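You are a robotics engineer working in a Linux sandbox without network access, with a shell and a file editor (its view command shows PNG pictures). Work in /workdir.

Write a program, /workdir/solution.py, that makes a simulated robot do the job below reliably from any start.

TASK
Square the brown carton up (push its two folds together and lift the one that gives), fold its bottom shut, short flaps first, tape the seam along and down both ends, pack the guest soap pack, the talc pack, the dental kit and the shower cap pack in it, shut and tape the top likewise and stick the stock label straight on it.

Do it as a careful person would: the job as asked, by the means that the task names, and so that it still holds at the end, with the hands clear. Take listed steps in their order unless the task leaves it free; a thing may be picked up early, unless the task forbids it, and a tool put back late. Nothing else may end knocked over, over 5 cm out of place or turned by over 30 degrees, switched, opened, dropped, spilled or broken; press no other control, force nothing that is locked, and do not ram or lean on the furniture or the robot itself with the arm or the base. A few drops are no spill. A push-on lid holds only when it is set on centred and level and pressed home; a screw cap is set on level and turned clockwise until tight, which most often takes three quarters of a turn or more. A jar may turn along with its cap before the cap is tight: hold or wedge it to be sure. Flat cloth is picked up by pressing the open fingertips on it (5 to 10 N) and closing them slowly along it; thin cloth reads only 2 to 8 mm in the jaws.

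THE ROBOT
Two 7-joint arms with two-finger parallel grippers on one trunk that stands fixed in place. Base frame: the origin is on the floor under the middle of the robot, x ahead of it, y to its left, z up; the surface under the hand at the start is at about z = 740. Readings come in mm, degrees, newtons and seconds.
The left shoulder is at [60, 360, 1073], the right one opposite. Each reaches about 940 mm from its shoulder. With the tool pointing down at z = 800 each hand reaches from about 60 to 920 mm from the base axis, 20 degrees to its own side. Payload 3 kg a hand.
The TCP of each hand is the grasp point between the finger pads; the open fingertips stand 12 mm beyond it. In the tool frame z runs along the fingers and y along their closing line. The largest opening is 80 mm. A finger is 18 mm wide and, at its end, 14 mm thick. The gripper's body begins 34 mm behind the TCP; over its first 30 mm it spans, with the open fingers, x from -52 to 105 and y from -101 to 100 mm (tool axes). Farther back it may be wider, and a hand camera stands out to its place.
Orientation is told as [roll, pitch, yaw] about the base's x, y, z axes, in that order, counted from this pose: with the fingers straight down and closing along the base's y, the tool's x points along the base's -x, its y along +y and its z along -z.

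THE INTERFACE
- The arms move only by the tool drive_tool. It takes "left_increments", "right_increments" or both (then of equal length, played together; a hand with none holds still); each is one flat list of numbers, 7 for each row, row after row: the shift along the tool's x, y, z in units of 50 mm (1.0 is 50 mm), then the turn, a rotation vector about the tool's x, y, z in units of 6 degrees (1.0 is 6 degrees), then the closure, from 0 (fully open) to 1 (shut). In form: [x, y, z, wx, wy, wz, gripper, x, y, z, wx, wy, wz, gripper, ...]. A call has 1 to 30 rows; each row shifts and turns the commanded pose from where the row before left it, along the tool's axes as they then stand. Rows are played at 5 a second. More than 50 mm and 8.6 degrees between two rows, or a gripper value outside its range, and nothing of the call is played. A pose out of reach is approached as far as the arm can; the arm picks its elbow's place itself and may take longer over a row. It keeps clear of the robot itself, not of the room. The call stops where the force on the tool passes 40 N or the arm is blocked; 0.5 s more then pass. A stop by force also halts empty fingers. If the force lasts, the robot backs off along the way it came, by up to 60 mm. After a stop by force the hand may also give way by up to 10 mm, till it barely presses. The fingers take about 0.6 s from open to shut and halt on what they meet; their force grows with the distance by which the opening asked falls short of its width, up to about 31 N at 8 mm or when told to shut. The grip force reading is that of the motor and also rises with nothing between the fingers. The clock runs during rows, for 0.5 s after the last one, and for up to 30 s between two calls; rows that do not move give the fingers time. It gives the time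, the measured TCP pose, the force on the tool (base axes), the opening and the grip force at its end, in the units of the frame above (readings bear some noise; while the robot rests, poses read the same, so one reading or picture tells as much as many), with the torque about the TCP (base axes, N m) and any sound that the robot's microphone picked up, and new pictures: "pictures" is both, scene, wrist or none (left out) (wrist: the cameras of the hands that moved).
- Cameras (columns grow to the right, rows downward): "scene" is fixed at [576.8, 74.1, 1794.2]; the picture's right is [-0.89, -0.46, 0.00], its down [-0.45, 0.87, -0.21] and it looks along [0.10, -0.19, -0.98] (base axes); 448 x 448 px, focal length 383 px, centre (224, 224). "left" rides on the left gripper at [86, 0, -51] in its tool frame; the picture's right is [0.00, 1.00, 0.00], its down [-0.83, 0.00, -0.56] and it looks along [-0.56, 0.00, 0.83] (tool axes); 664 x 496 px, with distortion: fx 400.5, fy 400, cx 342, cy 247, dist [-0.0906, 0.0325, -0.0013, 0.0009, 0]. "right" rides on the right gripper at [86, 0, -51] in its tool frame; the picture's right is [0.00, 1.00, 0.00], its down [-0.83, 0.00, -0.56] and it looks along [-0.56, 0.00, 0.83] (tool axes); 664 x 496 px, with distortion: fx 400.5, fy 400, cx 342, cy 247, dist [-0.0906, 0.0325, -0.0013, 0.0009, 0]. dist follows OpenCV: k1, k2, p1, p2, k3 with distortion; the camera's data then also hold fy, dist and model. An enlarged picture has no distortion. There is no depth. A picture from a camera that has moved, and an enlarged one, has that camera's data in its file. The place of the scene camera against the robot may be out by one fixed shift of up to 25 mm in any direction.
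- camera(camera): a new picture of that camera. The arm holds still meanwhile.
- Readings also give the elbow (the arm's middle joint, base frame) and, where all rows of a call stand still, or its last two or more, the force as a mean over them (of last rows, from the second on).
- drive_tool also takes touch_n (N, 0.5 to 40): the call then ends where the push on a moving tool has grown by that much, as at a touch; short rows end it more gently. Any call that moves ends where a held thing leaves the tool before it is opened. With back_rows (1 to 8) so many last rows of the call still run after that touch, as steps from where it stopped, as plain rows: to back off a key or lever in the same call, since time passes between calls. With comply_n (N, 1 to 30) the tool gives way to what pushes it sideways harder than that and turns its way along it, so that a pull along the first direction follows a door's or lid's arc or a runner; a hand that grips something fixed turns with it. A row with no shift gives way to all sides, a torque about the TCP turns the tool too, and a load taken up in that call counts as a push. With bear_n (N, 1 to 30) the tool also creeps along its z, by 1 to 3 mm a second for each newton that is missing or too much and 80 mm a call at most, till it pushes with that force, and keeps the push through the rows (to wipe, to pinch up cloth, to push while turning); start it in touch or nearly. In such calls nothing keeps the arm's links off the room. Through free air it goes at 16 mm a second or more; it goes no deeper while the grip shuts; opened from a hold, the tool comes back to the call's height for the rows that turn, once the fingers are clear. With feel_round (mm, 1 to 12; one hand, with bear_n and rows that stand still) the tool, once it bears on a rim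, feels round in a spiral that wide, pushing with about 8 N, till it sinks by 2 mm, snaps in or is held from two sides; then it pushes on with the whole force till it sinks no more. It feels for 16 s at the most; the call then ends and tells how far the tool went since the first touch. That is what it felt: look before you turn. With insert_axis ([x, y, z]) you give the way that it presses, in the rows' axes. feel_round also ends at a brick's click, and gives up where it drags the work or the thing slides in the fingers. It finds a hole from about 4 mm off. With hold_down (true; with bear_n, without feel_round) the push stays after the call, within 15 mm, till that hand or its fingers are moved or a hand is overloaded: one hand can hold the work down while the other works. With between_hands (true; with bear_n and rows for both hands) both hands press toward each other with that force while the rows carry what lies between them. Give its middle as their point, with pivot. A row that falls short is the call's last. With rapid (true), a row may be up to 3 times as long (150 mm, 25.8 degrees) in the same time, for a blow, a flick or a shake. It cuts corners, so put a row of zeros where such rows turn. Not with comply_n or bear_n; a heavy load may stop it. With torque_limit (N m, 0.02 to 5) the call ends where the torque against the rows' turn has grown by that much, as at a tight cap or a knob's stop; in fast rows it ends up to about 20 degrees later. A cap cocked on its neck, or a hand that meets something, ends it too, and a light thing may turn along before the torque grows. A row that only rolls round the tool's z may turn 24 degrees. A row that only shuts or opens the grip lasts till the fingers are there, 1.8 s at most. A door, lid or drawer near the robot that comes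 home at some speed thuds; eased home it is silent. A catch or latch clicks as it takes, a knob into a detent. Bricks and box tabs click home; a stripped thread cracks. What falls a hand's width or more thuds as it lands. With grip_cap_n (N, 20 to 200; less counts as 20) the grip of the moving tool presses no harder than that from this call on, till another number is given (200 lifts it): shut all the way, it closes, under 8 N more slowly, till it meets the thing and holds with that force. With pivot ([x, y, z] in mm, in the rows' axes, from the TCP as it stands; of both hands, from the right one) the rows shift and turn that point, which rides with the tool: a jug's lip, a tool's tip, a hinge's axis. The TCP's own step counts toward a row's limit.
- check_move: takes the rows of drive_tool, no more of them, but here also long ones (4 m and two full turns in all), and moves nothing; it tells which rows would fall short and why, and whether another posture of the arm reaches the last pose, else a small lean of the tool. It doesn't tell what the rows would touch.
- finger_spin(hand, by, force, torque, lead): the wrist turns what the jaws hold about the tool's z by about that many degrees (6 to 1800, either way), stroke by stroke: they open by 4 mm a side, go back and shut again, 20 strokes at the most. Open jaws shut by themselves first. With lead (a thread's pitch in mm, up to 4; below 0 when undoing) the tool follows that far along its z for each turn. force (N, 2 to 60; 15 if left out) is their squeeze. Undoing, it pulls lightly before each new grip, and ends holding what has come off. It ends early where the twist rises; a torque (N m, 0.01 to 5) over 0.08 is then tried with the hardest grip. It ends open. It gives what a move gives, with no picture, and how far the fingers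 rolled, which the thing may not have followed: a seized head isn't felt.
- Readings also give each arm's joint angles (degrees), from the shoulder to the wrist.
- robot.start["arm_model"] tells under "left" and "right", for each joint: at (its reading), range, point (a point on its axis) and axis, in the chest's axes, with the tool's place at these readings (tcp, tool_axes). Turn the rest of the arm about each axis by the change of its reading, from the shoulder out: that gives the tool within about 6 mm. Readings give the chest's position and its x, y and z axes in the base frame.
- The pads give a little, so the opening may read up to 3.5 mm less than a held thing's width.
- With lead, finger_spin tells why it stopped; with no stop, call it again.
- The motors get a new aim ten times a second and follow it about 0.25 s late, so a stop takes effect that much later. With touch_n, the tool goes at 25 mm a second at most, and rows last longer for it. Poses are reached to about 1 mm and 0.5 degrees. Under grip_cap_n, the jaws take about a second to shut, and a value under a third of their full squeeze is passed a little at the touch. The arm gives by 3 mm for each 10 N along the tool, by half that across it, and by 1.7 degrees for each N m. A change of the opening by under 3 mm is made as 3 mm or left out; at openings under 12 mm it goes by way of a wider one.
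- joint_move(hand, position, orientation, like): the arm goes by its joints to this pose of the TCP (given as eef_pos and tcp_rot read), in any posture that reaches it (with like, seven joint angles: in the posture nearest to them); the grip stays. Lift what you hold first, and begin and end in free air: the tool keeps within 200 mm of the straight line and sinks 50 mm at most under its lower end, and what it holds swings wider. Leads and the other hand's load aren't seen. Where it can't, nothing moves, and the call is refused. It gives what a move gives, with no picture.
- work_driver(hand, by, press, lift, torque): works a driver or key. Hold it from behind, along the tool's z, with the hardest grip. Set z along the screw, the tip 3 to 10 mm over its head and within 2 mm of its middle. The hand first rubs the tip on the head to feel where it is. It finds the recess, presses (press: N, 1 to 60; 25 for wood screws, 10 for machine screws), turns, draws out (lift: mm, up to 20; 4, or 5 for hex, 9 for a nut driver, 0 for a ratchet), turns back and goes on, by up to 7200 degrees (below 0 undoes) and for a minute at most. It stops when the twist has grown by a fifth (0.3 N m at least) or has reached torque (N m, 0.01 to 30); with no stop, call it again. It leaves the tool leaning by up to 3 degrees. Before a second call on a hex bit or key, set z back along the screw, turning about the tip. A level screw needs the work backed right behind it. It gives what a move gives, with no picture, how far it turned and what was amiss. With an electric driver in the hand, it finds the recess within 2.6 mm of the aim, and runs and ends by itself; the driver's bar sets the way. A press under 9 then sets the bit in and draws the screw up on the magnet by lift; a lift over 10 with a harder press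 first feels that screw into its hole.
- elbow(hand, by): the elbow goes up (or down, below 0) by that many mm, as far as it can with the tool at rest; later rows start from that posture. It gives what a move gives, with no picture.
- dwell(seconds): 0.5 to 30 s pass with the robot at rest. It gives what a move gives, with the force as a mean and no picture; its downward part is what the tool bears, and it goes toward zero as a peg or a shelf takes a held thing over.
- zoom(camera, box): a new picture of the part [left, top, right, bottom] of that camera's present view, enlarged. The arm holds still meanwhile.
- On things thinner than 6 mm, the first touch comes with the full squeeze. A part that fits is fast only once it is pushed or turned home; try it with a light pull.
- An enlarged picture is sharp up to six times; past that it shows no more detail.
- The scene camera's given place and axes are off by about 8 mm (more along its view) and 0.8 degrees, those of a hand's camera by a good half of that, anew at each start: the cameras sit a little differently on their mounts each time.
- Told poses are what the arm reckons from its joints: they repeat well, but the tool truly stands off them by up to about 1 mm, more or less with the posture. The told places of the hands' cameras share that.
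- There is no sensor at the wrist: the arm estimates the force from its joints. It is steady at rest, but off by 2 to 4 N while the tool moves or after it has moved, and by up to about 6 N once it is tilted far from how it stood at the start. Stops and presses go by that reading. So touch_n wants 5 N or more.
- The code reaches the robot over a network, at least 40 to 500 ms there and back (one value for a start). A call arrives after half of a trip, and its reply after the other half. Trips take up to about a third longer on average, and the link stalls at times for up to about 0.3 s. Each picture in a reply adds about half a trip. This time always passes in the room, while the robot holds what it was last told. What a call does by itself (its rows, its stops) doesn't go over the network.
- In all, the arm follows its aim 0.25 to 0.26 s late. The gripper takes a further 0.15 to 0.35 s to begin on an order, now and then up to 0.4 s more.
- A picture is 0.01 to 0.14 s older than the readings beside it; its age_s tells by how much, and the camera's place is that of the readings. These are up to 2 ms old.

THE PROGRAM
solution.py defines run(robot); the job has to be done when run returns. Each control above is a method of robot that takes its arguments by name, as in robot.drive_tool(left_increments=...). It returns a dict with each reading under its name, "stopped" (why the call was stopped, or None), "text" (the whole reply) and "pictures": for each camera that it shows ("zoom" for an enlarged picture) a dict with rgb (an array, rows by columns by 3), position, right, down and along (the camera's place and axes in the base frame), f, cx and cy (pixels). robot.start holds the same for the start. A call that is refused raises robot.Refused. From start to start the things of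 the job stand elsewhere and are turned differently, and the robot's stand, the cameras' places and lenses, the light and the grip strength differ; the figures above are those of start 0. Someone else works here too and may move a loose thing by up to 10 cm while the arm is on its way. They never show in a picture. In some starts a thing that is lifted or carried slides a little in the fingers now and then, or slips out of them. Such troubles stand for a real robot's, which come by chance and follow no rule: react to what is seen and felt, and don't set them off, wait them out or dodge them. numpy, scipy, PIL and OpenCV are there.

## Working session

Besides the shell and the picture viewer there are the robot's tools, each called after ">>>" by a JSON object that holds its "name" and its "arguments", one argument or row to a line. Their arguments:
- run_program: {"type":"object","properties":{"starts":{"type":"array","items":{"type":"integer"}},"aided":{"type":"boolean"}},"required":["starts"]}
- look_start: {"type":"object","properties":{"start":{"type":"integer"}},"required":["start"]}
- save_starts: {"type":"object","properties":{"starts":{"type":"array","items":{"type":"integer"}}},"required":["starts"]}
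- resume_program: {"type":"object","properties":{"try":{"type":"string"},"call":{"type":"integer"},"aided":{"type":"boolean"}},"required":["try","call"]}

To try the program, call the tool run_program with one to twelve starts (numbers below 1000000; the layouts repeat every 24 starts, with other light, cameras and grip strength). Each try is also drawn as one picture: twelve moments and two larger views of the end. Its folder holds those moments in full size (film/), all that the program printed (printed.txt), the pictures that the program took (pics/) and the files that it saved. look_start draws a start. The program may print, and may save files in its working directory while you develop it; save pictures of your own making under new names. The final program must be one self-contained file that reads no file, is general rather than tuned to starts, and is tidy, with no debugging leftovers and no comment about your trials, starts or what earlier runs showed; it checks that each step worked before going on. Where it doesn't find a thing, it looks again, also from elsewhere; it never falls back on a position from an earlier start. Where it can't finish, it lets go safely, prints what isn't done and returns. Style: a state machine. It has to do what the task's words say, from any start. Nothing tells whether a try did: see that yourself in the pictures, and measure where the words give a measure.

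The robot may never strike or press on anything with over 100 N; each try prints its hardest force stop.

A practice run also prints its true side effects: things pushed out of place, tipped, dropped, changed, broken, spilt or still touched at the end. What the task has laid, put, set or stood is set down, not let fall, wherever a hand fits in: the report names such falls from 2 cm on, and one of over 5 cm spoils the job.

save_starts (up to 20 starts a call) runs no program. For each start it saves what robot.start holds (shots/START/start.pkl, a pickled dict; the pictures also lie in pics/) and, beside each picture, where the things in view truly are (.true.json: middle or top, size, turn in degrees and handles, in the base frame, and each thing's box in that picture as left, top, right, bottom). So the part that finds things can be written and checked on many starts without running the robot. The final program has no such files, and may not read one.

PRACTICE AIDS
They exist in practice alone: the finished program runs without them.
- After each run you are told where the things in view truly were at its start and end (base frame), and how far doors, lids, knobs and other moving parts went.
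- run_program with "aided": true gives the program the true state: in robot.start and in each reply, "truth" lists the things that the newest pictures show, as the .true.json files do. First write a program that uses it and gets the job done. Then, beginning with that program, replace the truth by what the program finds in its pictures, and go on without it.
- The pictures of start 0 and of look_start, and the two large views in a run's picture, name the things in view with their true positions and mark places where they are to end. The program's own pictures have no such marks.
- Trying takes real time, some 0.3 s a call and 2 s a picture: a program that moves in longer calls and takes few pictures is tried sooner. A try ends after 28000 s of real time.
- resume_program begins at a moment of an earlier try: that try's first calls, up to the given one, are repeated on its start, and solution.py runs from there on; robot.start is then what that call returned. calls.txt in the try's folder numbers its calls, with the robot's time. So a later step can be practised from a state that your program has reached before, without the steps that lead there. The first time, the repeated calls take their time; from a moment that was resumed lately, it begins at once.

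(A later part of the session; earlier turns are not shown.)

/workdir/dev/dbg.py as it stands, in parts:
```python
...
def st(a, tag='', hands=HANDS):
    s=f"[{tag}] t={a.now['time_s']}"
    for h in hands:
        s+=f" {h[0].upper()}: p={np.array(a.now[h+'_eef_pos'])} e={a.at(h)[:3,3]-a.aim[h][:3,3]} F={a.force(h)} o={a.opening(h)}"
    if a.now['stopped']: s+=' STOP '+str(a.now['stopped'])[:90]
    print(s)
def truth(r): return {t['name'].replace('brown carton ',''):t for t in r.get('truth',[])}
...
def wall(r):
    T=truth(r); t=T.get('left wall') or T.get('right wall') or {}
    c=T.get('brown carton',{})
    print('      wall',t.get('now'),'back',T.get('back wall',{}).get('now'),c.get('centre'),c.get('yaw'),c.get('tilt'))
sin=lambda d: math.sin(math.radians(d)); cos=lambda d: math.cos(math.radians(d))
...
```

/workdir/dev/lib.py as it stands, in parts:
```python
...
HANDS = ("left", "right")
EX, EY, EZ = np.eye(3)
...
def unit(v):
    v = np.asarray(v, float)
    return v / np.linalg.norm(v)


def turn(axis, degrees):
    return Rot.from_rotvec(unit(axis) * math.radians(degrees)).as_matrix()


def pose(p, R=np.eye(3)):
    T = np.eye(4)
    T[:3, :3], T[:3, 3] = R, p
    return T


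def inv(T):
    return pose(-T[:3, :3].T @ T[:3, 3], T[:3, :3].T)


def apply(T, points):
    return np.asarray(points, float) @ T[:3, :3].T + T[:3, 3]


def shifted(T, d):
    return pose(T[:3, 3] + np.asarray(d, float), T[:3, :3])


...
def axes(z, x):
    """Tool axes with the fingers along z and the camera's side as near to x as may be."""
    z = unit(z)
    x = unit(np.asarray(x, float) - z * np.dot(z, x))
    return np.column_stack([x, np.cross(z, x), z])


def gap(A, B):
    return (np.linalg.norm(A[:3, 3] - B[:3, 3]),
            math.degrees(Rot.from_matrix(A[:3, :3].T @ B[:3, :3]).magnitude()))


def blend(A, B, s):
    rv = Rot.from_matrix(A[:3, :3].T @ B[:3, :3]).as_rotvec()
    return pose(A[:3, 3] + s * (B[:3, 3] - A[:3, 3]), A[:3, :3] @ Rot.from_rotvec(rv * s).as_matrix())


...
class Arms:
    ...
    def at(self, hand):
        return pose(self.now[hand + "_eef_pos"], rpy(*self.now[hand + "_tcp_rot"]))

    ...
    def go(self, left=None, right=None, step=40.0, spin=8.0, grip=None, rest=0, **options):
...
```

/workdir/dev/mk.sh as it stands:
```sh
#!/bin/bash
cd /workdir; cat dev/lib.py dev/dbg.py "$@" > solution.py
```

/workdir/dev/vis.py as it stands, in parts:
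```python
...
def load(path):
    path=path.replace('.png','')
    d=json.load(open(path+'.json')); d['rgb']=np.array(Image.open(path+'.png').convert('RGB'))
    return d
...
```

View /workdir/start0/pics/000_scene.png

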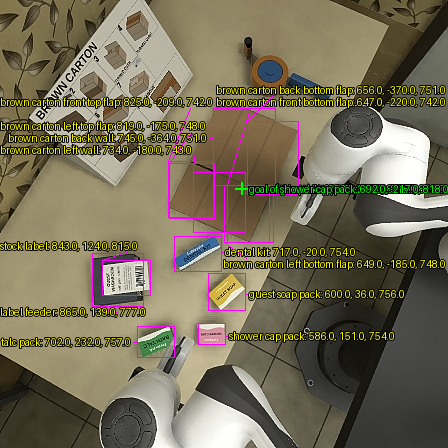

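```bash
cd /workdir; python3 -c "
import json,glob
seen={}
for f in sorted(glob.glob('shots/6/pics/*.true.json')):
    d=json.load(open(f))
    for t in (d if isinstance(d,list) else d.get('things',d)):
        seen[t['name']]=t
for t in seen.values():
    t=dict(t); t.pop('box',None); print(json.dumps(t))
"; ls runs/013_start6 runs/013_start6/pics runs/013_start6/film; cat runs/013_start6/printed.txt | head -50
```

```text
{"name": "brown carton", "centre": [594.0, -94.0, 742.0], "size": [220.0, 101.0, 4.0], "yaw": -78.0, "tilt": 0, "foot_top_z": [740.0, 743.0]}
{"name": "guest soap pack", "centre": [638.0, 109.0, 756.0], "size": [84.0, 54.0, 32.0], "yaw": 29.0, "tilt": 0, "foot_top_z": [740.0, 772.0]}
{"name": "brown carton inside", "top": [551.0, -104.0, 818.0], "size": [208.0, 138.0], "yaw": -78.0}
{"name": "talc pack", "centre": [518.0, 127.0, 757.0], "size": [88.0, 48.0, 34.0], "yaw": -121.0, "tilt": 0, "foot_top_z": [740.0, 774.0]}
{"name": "dental kit", "centre": [556.0, 240.0, 754.0], "size": [125.0, 36.0, 28.0], "yaw": -16.0, "tilt": 0, "foot_top_z": [740.0, 768.0]}
{"name": "shower cap pack", "centre": [693.0, 293.0, 754.0], "size": [70.0, 50.0, 28.0], "yaw": 89.0, "tilt": 0, "foot_top_z": [740.0, 768.0]}
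{"name": "stock label", "centre": [818.0, 93.0, 815.0], "size": [76.0, 114.0, 0.0], "yaw": -61.0, "tilt": 0, "foot_top_z": [814.0, 816.0]}
{"name": "brown carton back bottom flap", "centre": [538.0, -259.0, 751.0], "handles": [[517.0, -300.0, 751.0]], "moves": "turns", "axis": [0.21, -0.98, 0.0], "pivot": [576.0, -252.0, 751.0], "now": 0.0, "shut_open": [90.0, 0.0]}
{"name": "brown carton back wall", "centre": [625.0, -241.0, 751.0], "moves": "turns", "axis": [-0.98, -0.21, 0.0], "pivot": [648.0, -349.0, 749.0], "now": 178.0, "shut_open": [90.0, 0.0]}
{"name": "brown carton front bottom flap", "centre": [508.0, -113.0, 742.0], "handles": [[471.0, -84.0, 742.0]], "moves": "turns", "axis": [-0.21, 0.98, 0.0], "pivot": [545.0, -105.0, 742.0], "now": 0.0, "shut_open": [90.0, 0.0]}
{"name": "brown carton left bottom flap", "centre": [504.0, -78.0, 748.0], "handles": [[480.0, -107.0, 749.0]], "moves": "turns", "axis": [0.21, -0.98, 0.03], "pivot": [541.0, -70.0, 748.0], "now": 0.0, "shut_open": [90.0, 0.0]}
{"name": "brown carton left wall", "centre": [587.0, -60.0, 748.0], "moves": "turns", "axis": [-0.98, -0.21, 0.0], "pivot": [603.0, -134.0, 749.0], "now": 2.0, "shut_open": [90.0, 0.0]}
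{"name": "brown carton back top flap", "centre": [712.0, -223.0, 751.0], "handles": [[741.0, -217.0, 751.0]], "moves": "turns", "axis": [-0.21, 0.98, 0.0], "pivot": [675.0, -231.0, 751.0], "now": 0.0, "shut_open": [90.0, 0.0]}
{"name": "brown carton front top flap", "centre": [681.0, -76.0, 742.0], "handles": [[711.0, -70.0, 742.0]], "moves": "turns", "axis": [0.21, -0.98, 0.0], "pivot": [644.0, -84.0, 742.0], "now": 0.0, "shut_open": [90.0, 0.0]}
{"name": "brown carton left top flap", "centre": [670.0, -43.0, 748.0], "handles": [[699.0, -37.0, 748.0]], "moves": "turns", "axis": [-0.21, 0.98, -0.03], "pivot": [633.0, -50.0, 748.0], "now": 0.0, "shut_open": [90.0, 0.0]}
{"name": "blue tape gun", "centre": [701.0, -497.0, 769.0], "size": [307.0, 125.0, 58.0], "yaw": 4.0, "tilt": 0, "foot_top_z": [740.0, 798.0], "handles": [[610.0, -522.0, 769.0]]}
runs/013_start6:
calls.txt
film
film.png
pics
printed.txt
solution.py

runs/013_start6/film:
00_0s.png
01_5s.png
02_5s.png
03_12s.png
04_18s.png
05_23s.png
06_23s.png
07_30s.png
08_32s.png
09_38s.png
10_38s.png
11_39s.png

runs/013_start6/pics:
000_left.json
000_left.png
000_right.json
000_right.png
000_scene.json
000_scene.png
006_right.json
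006_right.png
006_scene.json
006_scene.png
010_left.json
010_left.png
022_left.json
022_left.png
023_scene.json
023_scene.png
028_left.json
028_left.png
[grasp] t=9.0 L: p=[601.1 -29.5 763.8] e=[1.1 0.5 6.8] F=[-1.8 -2.  13.3] o=80.0 R: p=[ 669.7 -511.9  771.8] e=[-0.2 -0.2  0.8] F=[-0.7 -0.2  2.4] o=22.0
[lift] t=12.1 L: p=[601.  -29.5 763.8] e=[1.  0.5 6.8] F=[-1.6 -1.9 13.4] o=80.0 R: p=[ 668.9 -511.8  971.3] e=[-1.  -0.1  0.3] F=[-1.1  0.3 -4.1] o=22.0
{'name': 'blue tape gun', 'centre': [701.0, -492.0, 968.0], 'size': [307.0, 125.0, 58.0], 'yaw': 4.0, 'tilt': 0, 'foot_top_z': [938.0, 998.0], 'handles': [[609.0, -516.0, 969.0]]} [-0.08, 0.02, 0.03]
[up] t=16.2 R: p=[ 631.5 -262.7 1013.7] e=[ 0.  -0.7  0.5] F=[-2.6 -0.8 -5.3] o=22.0
        tq [0.44, 0.21, -0.07] [90.4 55.   0.1]
[near] t=17.7 R: p=[ 630.6 -261.9  938.9] e=[-0.9  0.1  0.7] F=[-2.  -0.1 -5.8] o=22.0
        tq [0.44, 0.33, -0.2] [90.3 55.   0.1]
[768] t=19.3 R: p=[ 631.6 -261.9  931.4] e=[0.1 0.1 0.2] F=[-2.4 -0.2 -4.4] o=22.0
        tq [0.17, 0.26, -0.14] [90.3 55.   0.1]
[765] t=20.6 R: p=[ 631.4 -261.9  928.7] e=[-0.1  0.1  0.5] F=[-1.7 -0.3 -4. ] o=22.0
        tq [0.12, 0.25, -0.04] [90.3 55.   0.1]
[762] t=21.9 R: p=[ 631.2 -262.   926.3] e=[-0.3  0.   1.1] F=[-1.9  0.3 -1.1] o=22.0
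        tq [0.23, 0.1, 0.07] [90.3 54.7  0. ]
[759] t=23.2 R: p=[ 632.  -261.9  925. ] e=[0.5 0.1 2.8] F=[-2.8 -0.3  3.6] o=22.0
        tq [0.3, -0.25, 0.01] [90.3 54.   0.1]
[756] t=24.5 R: p=[ 632.4 -261.4  923.5] e=[0.9 0.6 4.3] F=[-3.4 -0.3  8. ] o=22.0
        tq [0.29, -0.6, -0.02] [90.4 53.4  0.2]
[680] t=26.2 R: p=[ 612.5 -261.7  923.2] e=[1.  0.3 4. ] F=[-0.3 -0.7  4. ] o=22.0
        tq [0.67, -0.66, 0.05] [90.5 53.1  0.2]
[650] t=28.1 R: p=[ 582.4 -261.5  922.7] e=[0.9 0.5 3.5] F=[ 0.3 -0.   5.8] o=22.0
        tq [0.47, -0.72, 0.08] [90.5 53.1  0.1]
[620] t=29.9 R: p=[ 552.7 -261.5  922.5] e=[1.2 0.5 3.3] F=[-0.2  0.5  4.5] o=22.2
        tq [0.77, -0.58, 0.09] [90.4 53.3  0.1]
[590] t=31.8 R: p=[ 522.1 -261.9  922.8] e=[0.6 0.1 3.6] F=[-0.6  0.2  3.2] o=22.2
        tq [0.67, -0.48, -0.04] [90.5 53.4  0.2]
     things: [('blue tape gun', [556.0, -259.0, 907.0], [307.0, 125.0, 58.0])]
     things: [('blue tape gun', [556.0, -259.0, 907.0], [307.0, 125.0, 58.0])]
[770] t=34.3 R: p=[ 502.  -261.8  933.5] e=[0.5 0.2 0.3] F=[-0.7  1.3 -5.7] o=22.0
        tq [0.47, 0.31, -0.12] [90.3 55.   0. ]
[800] t=36.2 R: p=[ 501.8 -261.7  963.4] e=[0.3 0.3 0.2] F=[-0.9 -0.8 -6.5] o=22.0
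        tq [0.54, 0.44, -0.02] [90.3 55.   0.1]
[830] t=38.1 R: p=[ 502.1 -261.9  992.7] e=[ 0.6  0.1 -0.5] F=[-1.9 -0.3 -7. ] o=22.0
        tq [0.67, 0.24, -0.17] [90.3 55.   0.1]
     things: [('blue tape gun', [535.0, -259.0, 976.0], [307.0, 125.0, 58.0])]
```

View /workdir/runs/013_start6/film.png

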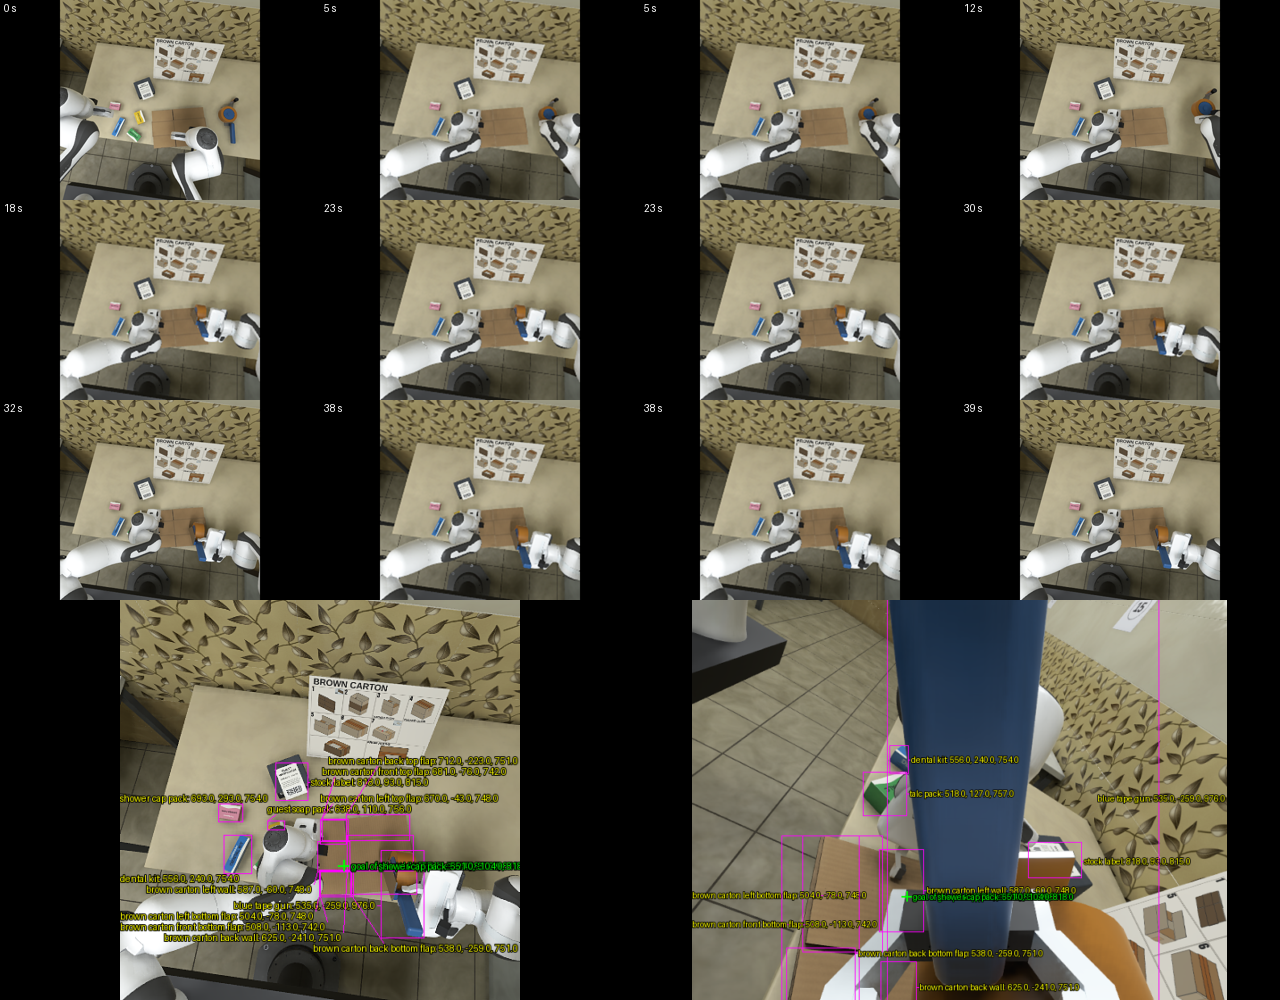

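```bash
cd /workdir; cat > dev/lay.py <<'E'
import json,glob,numpy as np
def things(s):
    seen={}
    for f in sorted(glob.glob(f'/workdir/shots/{s}/pics/*.true.json')):
        d=json.load(open(f))
        for t in (d if isinstance(d,list) else d.get('things',d)): seen[t['name']]=t
    return seen
if __name__=='__main__':
    for s in range(24):
        T=things(s); o=f'{s:2d}'
        for n in ['brown carton','blue tape gun','label feeder','stock label','guest soap pack','talc pack','dental kit','shower cap pack']:
            t=T.get(n); o+=' | '+('%4d %4d %4d'%(*t['centre'][:2],t['yaw']) if t else ' '*14)
        print(o)
E
python3 dev/lay.py; python3 -c "
import pickle
d=pickle.load(open('shots/0/start.pkl','rb')); print(d.keys()); print(d['arm_model']['right'])"
```

```text
 0 |  736 -215  -87 |                |  865  139  -56 |  843  124  -56 |  600   36 -112 |  702  232   49 |  717  -20 -122 |  586  151   29
 1 |  696 -190  -93 |                |  771   50  -90 |  745   50  -90 |  490   92   52 |  725  215   79 |  612  -33 -179 |  544  216 -146
 2 |  545 -319  -92 |                |  801  -62  -74 |  776  -69  -74 |  515  -61   32 |  500  142  104 |  645 -127   42 |  588   38   99
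 3 |  648 -176  -56 |                |  882  103  -93 |  856  104  -93 |  745  182 -166 |  808  293 -146 |  602   67  -31 |  612  180   70
 4 |  510 -219  -82 |  590 -583    3 |                |  719  -51 -127 |  460  -29   89 |  662   80   75 |  489   94 -167 |  530  218  -41
 5 |  690 -199  -75 |                |  862   45  -67 |  839   35  -67 |  602  -15  -75 |  665  276  142 |  676   85   -8 |  560  112  180
 6 |  594  -94  -78 |  701 -497    4 |                |  818   93  -61 |  638  109   29 |  518  127 -121 |  556  240  -16 |  693  293   89
 7 |  720 -225  -90 |                |  871    0  -90 |  845    0  -90 |  597   54  110 |  730  175  174 |  731  -37   31 |  564  163  -40
 8 |  720 -225  -90 |                |                |  845    0  -90 |  591   10   14 |  849  150 -114 |  690   10  -93 |  732  177   44
 9 |  658 -192  -72 |                |                |  877   26  -94 |  776  188   74 |  631  105 -171 |  675    0  168 |  671  190  153
10 |  661 -234  -55 |                |  890   -9  -92 |  864   -8  -92 |  592  -32  -85 |  775  177 -136 |  729   -5 -152 |  671  158   59
11 |  670 -225  -90 |                |  821    0  -90 |  795    0  -90 |  571  -33  -84 |  740  181  -57 |  597  138   81 |  510  119    9
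12 |  649 -259  -53 |                |                |  838  -17  -82 |  628  -17   15 |  771  229 -144 |  752   30   83 |  597   79   -2
13 |  710 -209  -76 |                |  794   40  -95 |  768   42  -95 |  509  207  -33 |  645  209 -112 |  650   11 -108 |  761  169  -52
14 |  617 -159 -109 |                |  824   46  -65 |  801   35  -65 |  512  101 -105 |  754  230   79 |  659   90   25 |  613  194   -9
15 |  620 -314  -94 |                |  841    7 -114 |  818   18 -114 |  531 -100  155 |  699   97  -67 |  698 -131   23 |  603  108  -85
16 |  479 -172 -107 |                |  674   55  -84 |  648   53  -84 |  416   75   44 |  543  147  -74 |  680 -105  -58 |  638  232   30
17 |  720 -225  -90 |                |                |  845    0  -90 |  572  -44  -19 |  729  181  -66 |  731   20  164 |  583  140 -135
18 |  724 -234 -102 |                |                |  903  -31  -93 |  649  -10 -104 |  741  210   88 |  776   35  141 |  620  119 -102
19 |  545 -194  -71 |                |  780   32  -81 |  754   28  -81 |  622   -1   99 |  735  225  133 |  596  188  -63 |  482  180  100
20 |  690 -149 -117 |  646 -539    8 |  754   91 -108 |  729   99 -108 |  507   98 -127 |  501  -32 -139 |  759  226  -10 |  574  252   63
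21 |  648 -271  -92 |                |  895  -57 -109 |  871  -49 -109 |  769  -43  -90 |  607   -4 -115 |  686  -65  -86 |  582  106   54
22 |  670  -75  -90 |  684 -486   10 |                |  795  150  -90 |  564  201 -179 |  767  280 -146 |  708  109   79 |  610  302   86
23 |  720 -125  -90 |                |  871  100  -90 |  845  100  -90 |  731  327  -89 |  596  298 -110 |  747  103  120 |  646  192  102
dict_keys(['stopped', 'text', 'time_s', 'left_eef_pos', 'left_tcp_rot', 'left_contact_force', 'left_torque', 'left_opening', 'left_grip_force', 'left_joint angles', 'left_elbow', 'right_eef_pos', 'right_tcp_rot', 'right_contact_force', 'right_torque', 'right_opening', 'right_grip_force', 'right_joint angles', 'right_elbow', 'chest position', 'chest axes', 'pictures', 'arm_model'])
{'at': [9.07, -5.24, 5.29, 135.15, 0.72, 50.0, 13.86], 'range': [[-164.0, 164.0], [-99.0, 99.0], [-164.0, 164.0], [6.0, 174.0], [-164.0, 164.0], [-33.0, 179.0], [-209.0, 119.0]], 'point': [[60.0, -360.0, 0.0], [60.0, -360.0, 0.0], [31.5, -364.6, 314.7], [111.1, -344.1, 322.2], [448.0, -259.6, 139.0], [448.0, -259.6, 139.0], [533.6, -238.3, 32.1]], 'axis': [[0.0, 0.0, 1.0], [-0.1577, 0.9875, 0.0], [-0.0902, -0.0144, 0.9958], [-0.2477, 0.9688, -0.0084], [0.7442, 0.1847, -0.6419], [-0.2399, 0.9708, 0.0012], [0.0009, 0.0015, -1.0]], 'slides': [False, False, False, False, False, False, False], 'tcp': [533.6, -238.1, -67.9], 'tool_axes': [[-1.0, -0.0003, -0.0009], [-0.0003, 1.0, 0.0015], [0.0009, 0.0015, -1.0]]}
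```

```bash
cd /workdir; cat > dev/kin.py <<'E'
import pickle, numpy as np, sys
sys.path.insert(0,'/workdir/dev')
from lib import *
_d=pickle.load(open('/workdir/shots/0/start.pkl','rb'))
CH=np.array(_d['chest position'])
class Arm:
    def __init__(s,h):
        m=_d['arm_model'][h]; s.at=np.array(m['at']); s.rng=np.array(m['range']); s.pt=np.array(m['point'])+CH; s.ax=np.array([unit(a) for a in m['axis']])
        U,_,V=np.linalg.svd(np.array(m['tool_axes']).T); s.T0=pose(np.array(m['tcp'])+CH,U@V)
    def fk(s,q):
        T=np.eye(4); P=[];A=[]
        for i in range(7):
            P.append(apply(T,s.pt[i])); A.append(T[:3,:3]@s.ax[i])
            R=turn(s.ax[i],q[i]-s.at[i]); T=T@pose(s.pt[i]-R@s.pt[i],R)
        return T@s.T0,np.array(P),np.array(A)
    def ik(s,G,q,n=60,null=0.05):
        q=np.array(q,float); mid=s.rng.mean(1); half=(s.rng[:,1]-s.rng[:,0])/2
        for it in range(n):
            T,P,A=s.fk(q)
            e=np.r_[(G[:3,3]-T[:3,3])/300,Rot.from_matrix(G[:3,:3]@T[:3,:3].T).as_rotvec()]
            J=np.r_[np.cross(A,T[:3,3]-P).T/300,A.T]
            Ji=J.T@np.linalg.inv(J@J.T+1e-3*np.eye(6))
            if np.linalg.norm(e)>.3: e*=.3/np.linalg.norm(e)
            g=-((q-mid)/half)**3
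            dq=Ji@e+(null if it<n-15 else 0)*(np.eye(7)-np.linalg.pinv(J)@J)@g
            q=np.clip(q+np.degrees(dq),s.rng[:,0],s.rng[:,1]); q[3]=max(q[3],28)
        T,P,A=s.fk(q)
        return q,gap(T,G),P
    def follow(s,path,q=None,show=True):
        q=s.at if q is None else q; T=s.fk(q)[0]; out=[]
        for G in path:
            d,a=gap(T,G); n=int(max(d/60,a/15))+1
            for i in range(n): q,e,P=s.ik(blend(T,G,(i+1)/n),q,n=22 if i<n-1 else 40)
            T=G; out.append((q,e,P))
            if show: print(np.round(q).astype(int),'err %.0f %.0f'%e,'elbow',P[3].round(),'wrist',P[5].round())
        return out
ARM={h:Arm(h) for h in HANDS}
if __name__=='__main__':
    np.set_printoptions(suppress=True,linewidth=200)
    for h,sg in (('left',1),('right',-1)):
        for x in (450,550,650,750):
            print(h,x)
            ARM[h].follow([pose([x,sg*110,820],axes([0,-sg,0],[-np.sin(r),0,np.cos(r)])) for r in np.radians([90,45,0,-45,-90,0,90,135,180])])
E
python3 dev/kin.py
```

```text
left 450
[-11  38  16 137  91  80 -84] err 0 0 elbow [ 316.  386. 1274.] wrist [440. 317. 907.]
[-14  38  19 137  90  78 -39] err 0 0 elbow [ 317.  394. 1272.] wrist [440. 317. 907.]
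[-16  39  21 137  89  77   6] err 0 0 elbow [ 317.  402. 1270.] wrist [440. 317. 907.]
[-18  39  23 137  89  76  51] err 0 0 elbow [ 317.  408. 1269.] wrist [440. 317. 907.]
[-19  40  24 137  88  75  96] err 0 0 elbow [ 317.  412. 1268.] wrist [440. 317. 907.]
[-22  41  26 137  87  73   6] err 0 0 elbow [ 317.  423. 1265.] wrist [440. 317. 907.]
[-25  42  29 137  86  71 -83] err 0 0 elbow [ 316.  434. 1262.] wrist [440. 317. 907.]
[ -27   42   31  137   85   70 -128] err 0 0 elbow [ 316.  441. 1259.] wrist [440. 317. 907.]
[ -29   43   33  137   84   68 -173] err 0 0 elbow [ 315.  450. 1255.] wrist [440. 317. 907.]
left 550
[-16  46  21 120  85  76 -73] err 0 0 elbow [ 338.  407. 1238.] wrist [525. 317. 904.]
[-17  46  23 120  85  75 -28] err 0 0 elbow [ 338.  411. 1237.] wrist [524. 317. 904.]
[-18  46  23 120  84  74  17] err 0 0 elbow [ 338.  413. 1236.] wrist [524. 317. 904.]
[-18  46  24 120  84  74  62] err 0 0 elbow [ 338.  414. 1236.] wrist [524. 317. 904.]
[-17  46  23 120  85  75 107] err 0 0 elbow [ 338.  411. 1237.] wrist [524. 317. 904.]
[-20  47  26 120  83  73  17] err 0 0 elbow [ 338.  422. 1233.] wrist [524. 317. 904.]
[-24  49  29 120  81  70 -73] err 0 0 elbow [ 337.  436. 1228.] wrist [524. 317. 904.]
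[ -26   49   32  120   80   68 -117] err 0 0 elbow [ 337.  444. 1225.] wrist [523. 317. 904.]
[ -28   51   35  120   78   66 -162] err 0 0 elbow [ 336.  456. 1220.] wrist [523. 317. 904.]
left 650
[-17  56  25 100  78  73 -62] err 0 0 elbow [ 361.  416. 1186.] wrist [608. 317. 898.]
[-16  56  24 100  79  73 -17] err 0 0 elbow [ 361.  412. 1188.] wrist [608. 317. 898.]
[-15  56  23 100  80  74  28] err 0 0 elbow [ 361.  409. 1189.] wrist [609. 317. 898.]
[-14  55  22 100  81  75  73] err 0 0 elbow [ 362.  404. 1190.] wrist [609. 317. 898.]
[-12  55  19 100  82  77 118] err 0 0 elbow [ 362.  396. 1193.] wrist [609. 317. 898.]
[-15  55  22 100  80  74  28] err 0 0 elbow [ 362.  407. 1189.] wrist [609. 317. 898.]
[-18  57  27 100  77  72 -62] err 0 0 elbow [ 361.  421. 1184.] wrist [608. 317. 897.]
[ -20   58   29  100   76   70 -106] err 0 0 elbow [ 361.  428. 1182.] wrist [608. 317. 897.]
[ -23   59   32  101   73   68 -151] err 0 0 elbow [ 360.  437. 1177.] wrist [607. 317. 897.]
left 750
[-14  70  27  74  71  73 -48] err 0 0 elbow [ 382.  401. 1112.] wrist [691. 317. 885.]
[-12  69  23  74  74  75  -3] err 0 0 elbow [ 382.  393. 1115.] wrist [692. 317. 886.]
[-10  68  21  74  76  76  41] err 0 0 elbow [ 382.  387. 1117.] wrist [692. 317. 886.]
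[-8 68 18 74 78 78 86] err 0 0 elbow [ 383.  381. 1119.] wrist [692. 317. 886.]
[ -1  66   8  73  87  83 119] err 0 11 elbow [ 383.  356. 1124.] wrist [693. 317. 887.]
[-5 67 14 73 82 80 41] err 0 0 elbow [ 383.  370. 1122.] wrist [693. 317. 887.]
[ -9  68  19  74  77  77 -49] err 0 0 elbow [ 383.  383. 1119.] wrist [692. 317. 886.]
[-11  69  22  74  75  76 -94] err 0 0 elbow [ 382.  389. 1117.] wrist [692. 317. 886.]
[ -12   69   24   74   73   75 -138] err 0 0 elbow [ 382.  395. 1115.] wrist [691. 317. 886.]
right 450
[  2  36   4 137  95  87 -83] err 0 0 elbow [ 314. -345. 1278.] wrist [ 440. -317.  907.]
[ -2  37   8 137  94  85 -38] err 0 0 elbow [ 315. -357. 1277.] wrist [ 440. -317.  907.]
[ -6  37  11 137  93  83   6] err 0 0 elbow [ 316. -369. 1276.] wrist [ 440. -317.  907.]
[ -9  38  15 137  92  81  51] err 0 0 elbow [ 316. -380. 1275.] wrist [ 440. -317.  908.]
[-12  38  17 137  91  79  96] err 0 0 elbow [ 316. -390. 1273.] wrist [ 440. -317.  908.]
[-15  39  21 137  89  77   6] err 0 0 elbow [ 317. -401. 1271.] wrist [ 440. -317.  907.]
[-19  40  24 137  88  75 -84] err 0 0 elbow [ 317. -412. 1268.] wrist [ 440. -317.  907.]
[ -21   40   26  137   87   74 -129] err 0 0 elbow [ 317. -419. 1266.] wrist [ 440. -317.  908.]
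[ -23   41   28  137   87   72 -173] err 0 0 elbow [ 317. -428. 1263.] wrist [ 440. -317.  908.]
right 550
[ -4  44  10 120  91  83 -73] err 0 0 elbow [ 337. -367. 1246.] wrist [ 525. -317.  904.]
[ -8  44  13 120  89  81 -28] err 0 0 elbow [ 338. -378. 1244.] wrist [ 525. -317.  904.]
[-10  45  16 120  88  79  17] err 0 0 elbow [ 338. -387. 1243.] wrist [ 525. -317.  904.]
[-12  45  18 120  87  78  62] err 0 0 elbow [ 338. -394. 1241.] wrist [ 525. -317.  904.]
[-13  45  19 120  87  77 107] err 0 0 elbow [ 338. -397. 1240.] wrist [ 525. -317.  904.]
[-17  46  22 120  85  75  17] err 0 0 elbow [ 338. -410. 1237.] wrist [ 524. -317.  904.]
[-20  47  26 120  83  72 -73] err 0 0 elbow [ 338. -425. 1233.] wrist [ 524. -317.  904.]
[ -23   48   29  120   81   71 -118] err 0 0 elbow [ 337. -433. 1229.] wrist [ 524. -317.  904.]
[ -26   50   32  120   80   68 -162] err 0 0 elbow [ 336. -446. 1225.] wrist [ 523. -317.  904.]
right 650
[ -8  54  15 100  85  79 -63] err 0 0 elbow [ 362. -383. 1196.] wrist [ 609. -317.  898.]
[-10  54  17 100  84  78 -17] err 0 0 elbow [ 362. -389. 1194.] wrist [ 609. -317.  898.]
[-11  54  18 100  83  77  28] err 0 0 elbow [ 362. -393. 1193.] wrist [ 609. -317.  898.]
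[-11  54  18 100  83  77  73] err 0 0 elbow [ 362. -394. 1193.] wrist [ 609. -317.  898.]
[-10  54  17 100  84  78 118] err 0 0 elbow [ 362. -390. 1194.] wrist [ 609. -317.  898.]
[-14  55  21 100  81  75  28] err 0 0 elbow [ 362. -402. 1191.] wrist [ 609. -317.  898.]
[-17  56  25 100  78  72 -62] err 0 0 elbow [ 361. -417. 1186.] wrist [ 608. -317.  897.]
[ -19   57   28  100   76   71 -106] err 0 0 elbow [ 361. -424. 1183.] wrist [ 608. -317.  897.]
[ -22   58   31  101   74   69 -151] err 0 0 elbow [ 360. -434. 1179.] wrist [ 607. -317.  897.]
right 750
[ -8  68  19  74  78  78 -49] err 0 0 elbow [ 383. -382. 1119.] wrist [ 692. -317.  886.]
[-8 68 18 74 78 78 -4] err 0 0 elbow [ 383. -381. 1119.] wrist [ 692. -317.  886.]
[-8 68 18 74 78 78 41] err 0 0 elbow [ 383. -380. 1120.] wrist [ 692. -317.  886.]
[-7 68 17 74 80 79 86] err 0 0 elbow [ 383. -377. 1121.] wrist [ 692. -317.  887.]
[ -1  66   8  73  87  84 119] err 0 11 elbow [ 382. -356. 1125.] wrist [ 693. -317.  887.]
[-5 67 14 73 82 80 41] err 0 0 elbow [ 383. -370. 1122.] wrist [ 693. -317.  887.]
[ -9  68  19  74  77  77 -49] err 0 0 elbow [ 383. -383. 1119.] wrist [ 692. -317.  886.]
[-10  69  22  74  75  76 -94] err 0 0 elbow [ 382. -389. 1117.] wrist [ 692. -317.  886.]
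[ -12   69   24   74   73   75 -138] err 0 0 elbow [ 382. -395. 1115.] wrist [ 691. -317.  886.]
```

```bash
cd /workdir; cat > dev/e8.py <<'E'
def run(robot):
    a=Arms(robot)
    c=truth(robot.start)['brown carton']
    C0=pose([*c['centre'][:2],740.],turn(EZ,c['yaw']))
    C=pose([570,-150,740.],turn(EZ,-90))
    H=lambda z: pose([60,0,z],axes(-EZ,-EY))
    a.go(right=C0@H(120),grip={'right':0})
    a.go(right=C0@H(28)); a.go(right=C0@H(17),step=4,rest=2); st(a,'press')
    a.go(right=C@H(17),step=10,spin=2,rest=2); st(a,'dragged')
    a.go(right=C@H(120),pictures='scene'); wall(a.now)
    c=truth(a.now)['brown carton']
    u=turn(EZ,c['yaw'])@EX; v=np.cross(EZ,u); O=np.array([*c['centre'][:2],740.])
    P=lambda uu,vv,z: O+uu*u+vv*v+z*EZ
    def tipL(uu,z,t=0):
        R=axes(-EZ*cos(t)+u*sin(t),-u)
        low=9*abs(R[2,0])
        p=P(uu,0,z+2*low)-R@np.array([-9,0,12.5]); return pose(p,R)
    def tipR(uu,z,t=0):
        R=axes(-EZ*cos(t)-u*sin(t),u)
        return pose(P(uu,0,z)-R@np.array([-9,0,12.5]),R)
    a.go(left=shifted(tipL(-116,1,0),[0,0,120]),right=shifted(tipR(270,1),[0,0,120]),grip={'left':.45,'right':.45})
    a.go(left=tipL(-116,1.5,0),right=tipR(270,1.5),step=25,rest=2); st(a,'down')
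    a.go(left=tipL(-110+12,1.5),right=tipR(260-13,1.5),step=4,rest=4); st(a,'squeeze')
    def both(th):
        k=np.interp(th,[0,8,25,90],[1,1,.25,.1])
        return tipL(-110+12*k,1.5,np.interp(th,[15,45],[0,27])),tipR(110+150*cos(th)-13*k+3*sin(th),1.5+150*sin(th)-np.interp(th,[0,30,90],[0,0,20]))
    last=0
    for th in [8,25,45,60,78]:
        L,R=zip(*[both(t) for t in np.linspace(last,th,8)[1:]]); last=th
        a.go(left=list(L),right=list(R),rest=2); st(a,th)
    wall(robot.camera(camera='scene'))
    a.go(left=shifted(a.aim['left'],-u*15),step=5,rest=2,pictures='scene'); st(a,'left off'); wall(a.now)
    top=lambda th,d: pose(P(-70+150*cos(th),0,5+2+150*sin(th)+12.5-d),axes(-EZ,-u))
    a.go(left=[shifted(a.aim['left'],[0,0,190]),top(78,-25)],grip={'left':.2})
    a.go(left=top(78,3),step=5,rest=2,pictures='scene'); st(a,'on top'); wall(a.now)
E
dev/mk.sh dev/e8.py
```

```text
(no output)
```

>>> {"name": "run_program", "arguments": {
  "starts": [6],
  "aided": true
}}

```text
start 6: the program ran to its end; ended at 37 s after 17 calls; force stops 0; side effects: none; picture: runs/014_start6/film.png
truly, at the start (base frame, mm): brown carton middle [594.0, -94.0, 742.0], turned -78.0 degrees; guest soap pack middle [638.0, 109.0, 756.0], turned 29.0 degrees; brown carton inside top [551.0, -104.0, 818.0], turned -78.0 degrees; talc pack middle [518.0, 127.0, 757.0], turned -121.0 degrees; dental kit middle [556.0, 240.0, 754.0], turned -16.0 degrees; shower cap pack middle [693.0, 293.0, 754.0], turned 89.0 degrees; stock label middle [818.0, 93.0, 815.0], turned -61.0 degrees; brown carton back bottom flap middle [538.0, -259.0, 751.0], turned to 0.0 degrees (shut 90.0, open 0.0); brown carton back wall middle [625.0, -241.0, 751.0],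 turned to 178.0 degrees (shut 90.0, open 0.0); brown carton front bottom flap middle [508.0, -113.0, 742.0], turned to 0.0 degrees (shut 90.0, open 0.0); brown carton left bottom flap middle [504.0, -78.0, 748.0], turned to 0.0 degrees (shut 90.0, open 0.0); brown carton left wall middle [587.0, -60.0, 748.0], turned to 2.0 degrees (shut 90.0, open 0.0); brown carton back top flap middle [712.0, -223.0, 751.0], turned to 0.0 degrees (shut 90.0, open 0.0); brown carton front top flap middle [681.0, -76.0, 742.0], turned to 0.0 degrees (shut 90.0, open 0.0); brown carton left top flap middle [670.0, -43.0, 748.0], turned to 0.0 degrees (shut 90.0, open 0.0); blue tape gun middle [701.0, -497.0, 769.0], turned 4.0 degrees
truly, at the end (base frame, mm): brown carton middle [569.0, -76.0, 742.0], turned -88.0 degrees; guest soap pack middle [638.0, 109.0, 756.0], turned 29.0 degrees; brown carton inside top [525.0, -77.0, 818.0], turned -88.0 degrees; talc pack middle [518.0, 127.0, 757.0], turned -121.0 degrees; dental kit middle [556.0, 240.0, 754.0], turned -16.0 degrees; shower cap pack middle [693.0, 293.0, 754.0], turned 89.0 degrees; stock label middle [818.0, 93.0, 815.0], turned -61.0 degrees; brown carton back wall middle [574.0, -208.0, 816.0], turned to 151.9 degrees (shut 90.0, open 0.0); brown carton right wall middle [575.0, -253.0, 777.0], turned to 28.1 degrees (shut 90.0, open 0.0); brown carton back bottom flap middle [485.0, -211.0, 816.0], turned to 0.0 degrees (shut 90.0, open 0.0); brown carton right bottom flap middle [490.0, -255.0, 777.0], turned to -0.0 degrees (shut 90.0, open 0.0); brown carton left wall middle [568.0, -31.0, 781.0], turned to 28.1 degrees (shut 90.0, open 0.0); brown carton back top flap middle [662.0, -205.0, 816.0], turned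 to 0.0 degrees (shut 90.0, open 0.0); brown carton right top flap middle [660.0, -250.0, 777.0], turned to -0.0 degrees (shut 90.0, open 0.0); brown carton left bottom flap middle [483.0, -34.0, 781.0], turned to 0.0 degrees (shut 90.0, open 0.0); brown carton left top flap middle [653.0, -28.0, 781.0], turned to 0.0 degrees (shut 90.0, open 0.0)
truly, parts that move: brown carton back bottom flap turns from 90 (shut) to 0 (open) degrees: 0 at the start, 0 to 0 on the way, 0 at the end; brown carton back wall turns from 90 (shut) to 0 (open) degrees: 178 at the start, 98.8 to 178 on the way, 151.9 at the end; brown carton front bottom flap turns from 90 (shut) to 0 (open) degrees: 0 at the start, 0 to 0.1 on the way, 0.1 at the end; brown carton left bottom flap turns from 90 (shut) to 0 (open) degrees: 0 at the start, 0 to 0 on the way, 0 at the end; brown carton left wall turns from 90 (shut) to 0 (open) degrees: 2 at the start, 2 to 81.2 on the way, 28.1 at the end; brown carton back top flap turns from 90 (shut) to 0 (open) degrees: 0 at the start, 0 to 0 on the way, 0 at the end; brown carton front top flap turns from 90 (shut) to 0 (open) degrees: 0 at the start, 0 to 0.1 on the way, 0.1 at the end; brown carton left top flap turns from 90 (shut) to 0 (open) degrees: 0 at the start, 0 to 0 on the way, 0 at the end
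[press] t=4.4 L: p=[ 597.6  278.1 1062.8] e=[-0.4  0.1  0.2] F=[-0.2 -0.1  0.1] o=80.0 R: p=[ 607.8 -152.7  764.5] e=[ 1.3 -0.   7.5] F=[-4.1 -1.4 16.6] o=80.0
[dragged] t=6.9 L: p=[ 597.7  278.2 1062.6] e=[-0.3  0.2  0. ] F=[-0.2 -0.2 -0.2] o=80.0 R: p=[ 573.7 -207.4  764.7] e=[3.7 2.6 7.7] F=[ 2.8  3.9 14.9] o=79.2
      wall 2.0 back 178.0 [570.0, -146.0, 742.0] -88.0 0
[down] t=15.0 L: p=[565.1 -21.3 753.8] e=[-0.5 -0.2 -0.2] F=[-0.3 -0.2  0.9] o=44.0 R: p=[ 580.5 -424.6  753.8] e=[ 0.8  0.2 -0.2] F=[-1.1 -0.   1.4] o=44.0
[squeeze] t=17.7 L: p=[568.6 -27.3 753.5] e=[ 2.3 11.8 -0.5] F=[-3.8 26.2  7.5] o=44.0 R: p=[ 580.  -414.3  755. ] e=[  1.1 -12.5   1. ] F=[ -0.6 -29.2   1.5] o=44.0
[8] t=20.2 L: p=[568.8 -27.1 753.5] e=[ 2.5 12.  -0.5] F=[-3.  26.5  7.1] o=44.0 R: p=[ 579.5 -412.4  776.7] e=[  0.6 -11.6   1.8] F=[ -0.6 -25.2   2.3] o=44.0
[25] t=22.7 L: p=[566.4 -25.8 753.5] e=[ 0.5  2.4 -1.8] F=[-0.5  3.8 -0.6] o=44.0 R: p=[ 579.7 -401.   817.3] e=[ 0.9 -2.2 -0.1] F=[-0.4 -4.9  0.5] o=44.0
[45] t=25.2 L: p=[566.3 -22.7 755.4] e=[ 0.5  2.1 -1.3] F=[-1.   3.6 -1.7] o=44.0 R: p=[ 578.8 -372.3  856.1] e=[ 1.  -1.9  1. ] F=[-0.6 -5.1  2.3] o=44.0
[60] t=27.7 L: p=[566.1 -23.6 755.1] e=[ 0.3  0.8 -1.6] F=[-0.8  3.3 -2. ] o=44.0 R: p=[ 577.3 -341.4  874.7] e=[ 0.5 -1.1  0.8] F=[-0.6 -4.1  4.1] o=44.0
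[78] t=30.2 L: p=[566.3 -23.2 754.9] e=[ 0.6  0.7 -1.8] F=[-0.6  4.1 -1.3] o=44.0 R: p=[ 575.8 -298.6  885.7] e=[ 0.5 -1.2  1. ] F=[-0.2 -5.1  2.5] o=44.0
      wall 81.2 back 98.8 [571.0, -149.0, 745.0] -88.0 2
[left off] t=32.2 L: p=[565.2  -8.  756.1] e=[-0.   0.9 -0.6] F=[-0.8 -0.7  1.1] o=44.0 R: p=[ 575.5 -297.8  884.5] e=[ 0.2 -0.4 -0.2] F=[-0.8 -1.9  0.2] o=44.0
      wall 73.2 back 106.8 [571.0, -134.0, 743.0] -88.0 1
[on top] t=37.3 L: p=[ 568.6 -107.1  901.9] e=[-0.   0.1 -1.3] F=[-0.7 -1.6  0.7] o=64.0 R: p=[ 575.5 -297.4  884.6] e=[ 0.2 -0.  -0.1] F=[-0.6  0.3  0.5] o=44.0
      wall 28.1 back 151.9 [569.0, -76.0, 742.0] -88.0 0
```

```bash
cd /workdir; cat runs/014_start6/calls.txt | cut -c1-150; cat > dev/e9.py <<'E'
def run(robot):
    a=Arms(robot)
    u=turn(EZ,-88)@EX; v=np.cross(EZ,u); O=np.array([570,-146,740.])
    P=lambda uu,vv,z: O+uu*u+vv*v+z*EZ
    R=axes(-EZ,u)
    def hook(th,d):
        return pose(P(110+150*cos(th)+4+9,0,6+150*sin(th)-34-d),R)
    st(a,'start')
    for d in [-14,-10,-6,-3,0,3,6]:
        a.go(right=hook(80,d),step=5,rest=2); st(a,d)
    wall(robot.camera(camera='scene'))
    L0=a.aim['left']
    for th in [90,100,110,120,135,150]:
        a.go(right=[hook(t,6) for t in np.linspace(th-10,th,5)[1:]],left=shifted(L0,-u*max(0,-12+75/math.tan(math.radians(180-th))+25)+EZ*max(0,th-110)*2),step=10,rest=2,pictures='scene'); st(a,th); wall(a.now)
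    for th in [135,120,105,90]:
        a.go(right=[hook(t,0) for t in np.linspace(th+15,th,5)[1:]],step=10,rest=2,pictures='scene'); st(a,th); wall(a.now)
    a.go(right=shifted(a.aim['right'],u*30+EZ*80),step=10,rest=2,pictures='scene'); wall(a.now)
    robot.dwell(seconds=20); wall(robot.camera(camera='scene'))
E
dev/mk.sh dev/e9.py
```

```text
1 1.4 s drive_tool
2 2.7 s drive_tool
3 4.4 s drive_tool
4 6.9 s drive_tool
5 8.2 s drive_tool
6 12.2 s drive_tool
7 15.0 s drive_tool
8 17.7 s drive_tool
9 20.2 s drive_tool
10 22.7 s drive_tool
11 25.2 s drive_tool
12 27.7 s drive_tool
13 30.2 s drive_tool
14 30.4 s camera
15 32.2 s drive_tool
16 35.0 s drive_tool
17 37.3 s drive_tool
```

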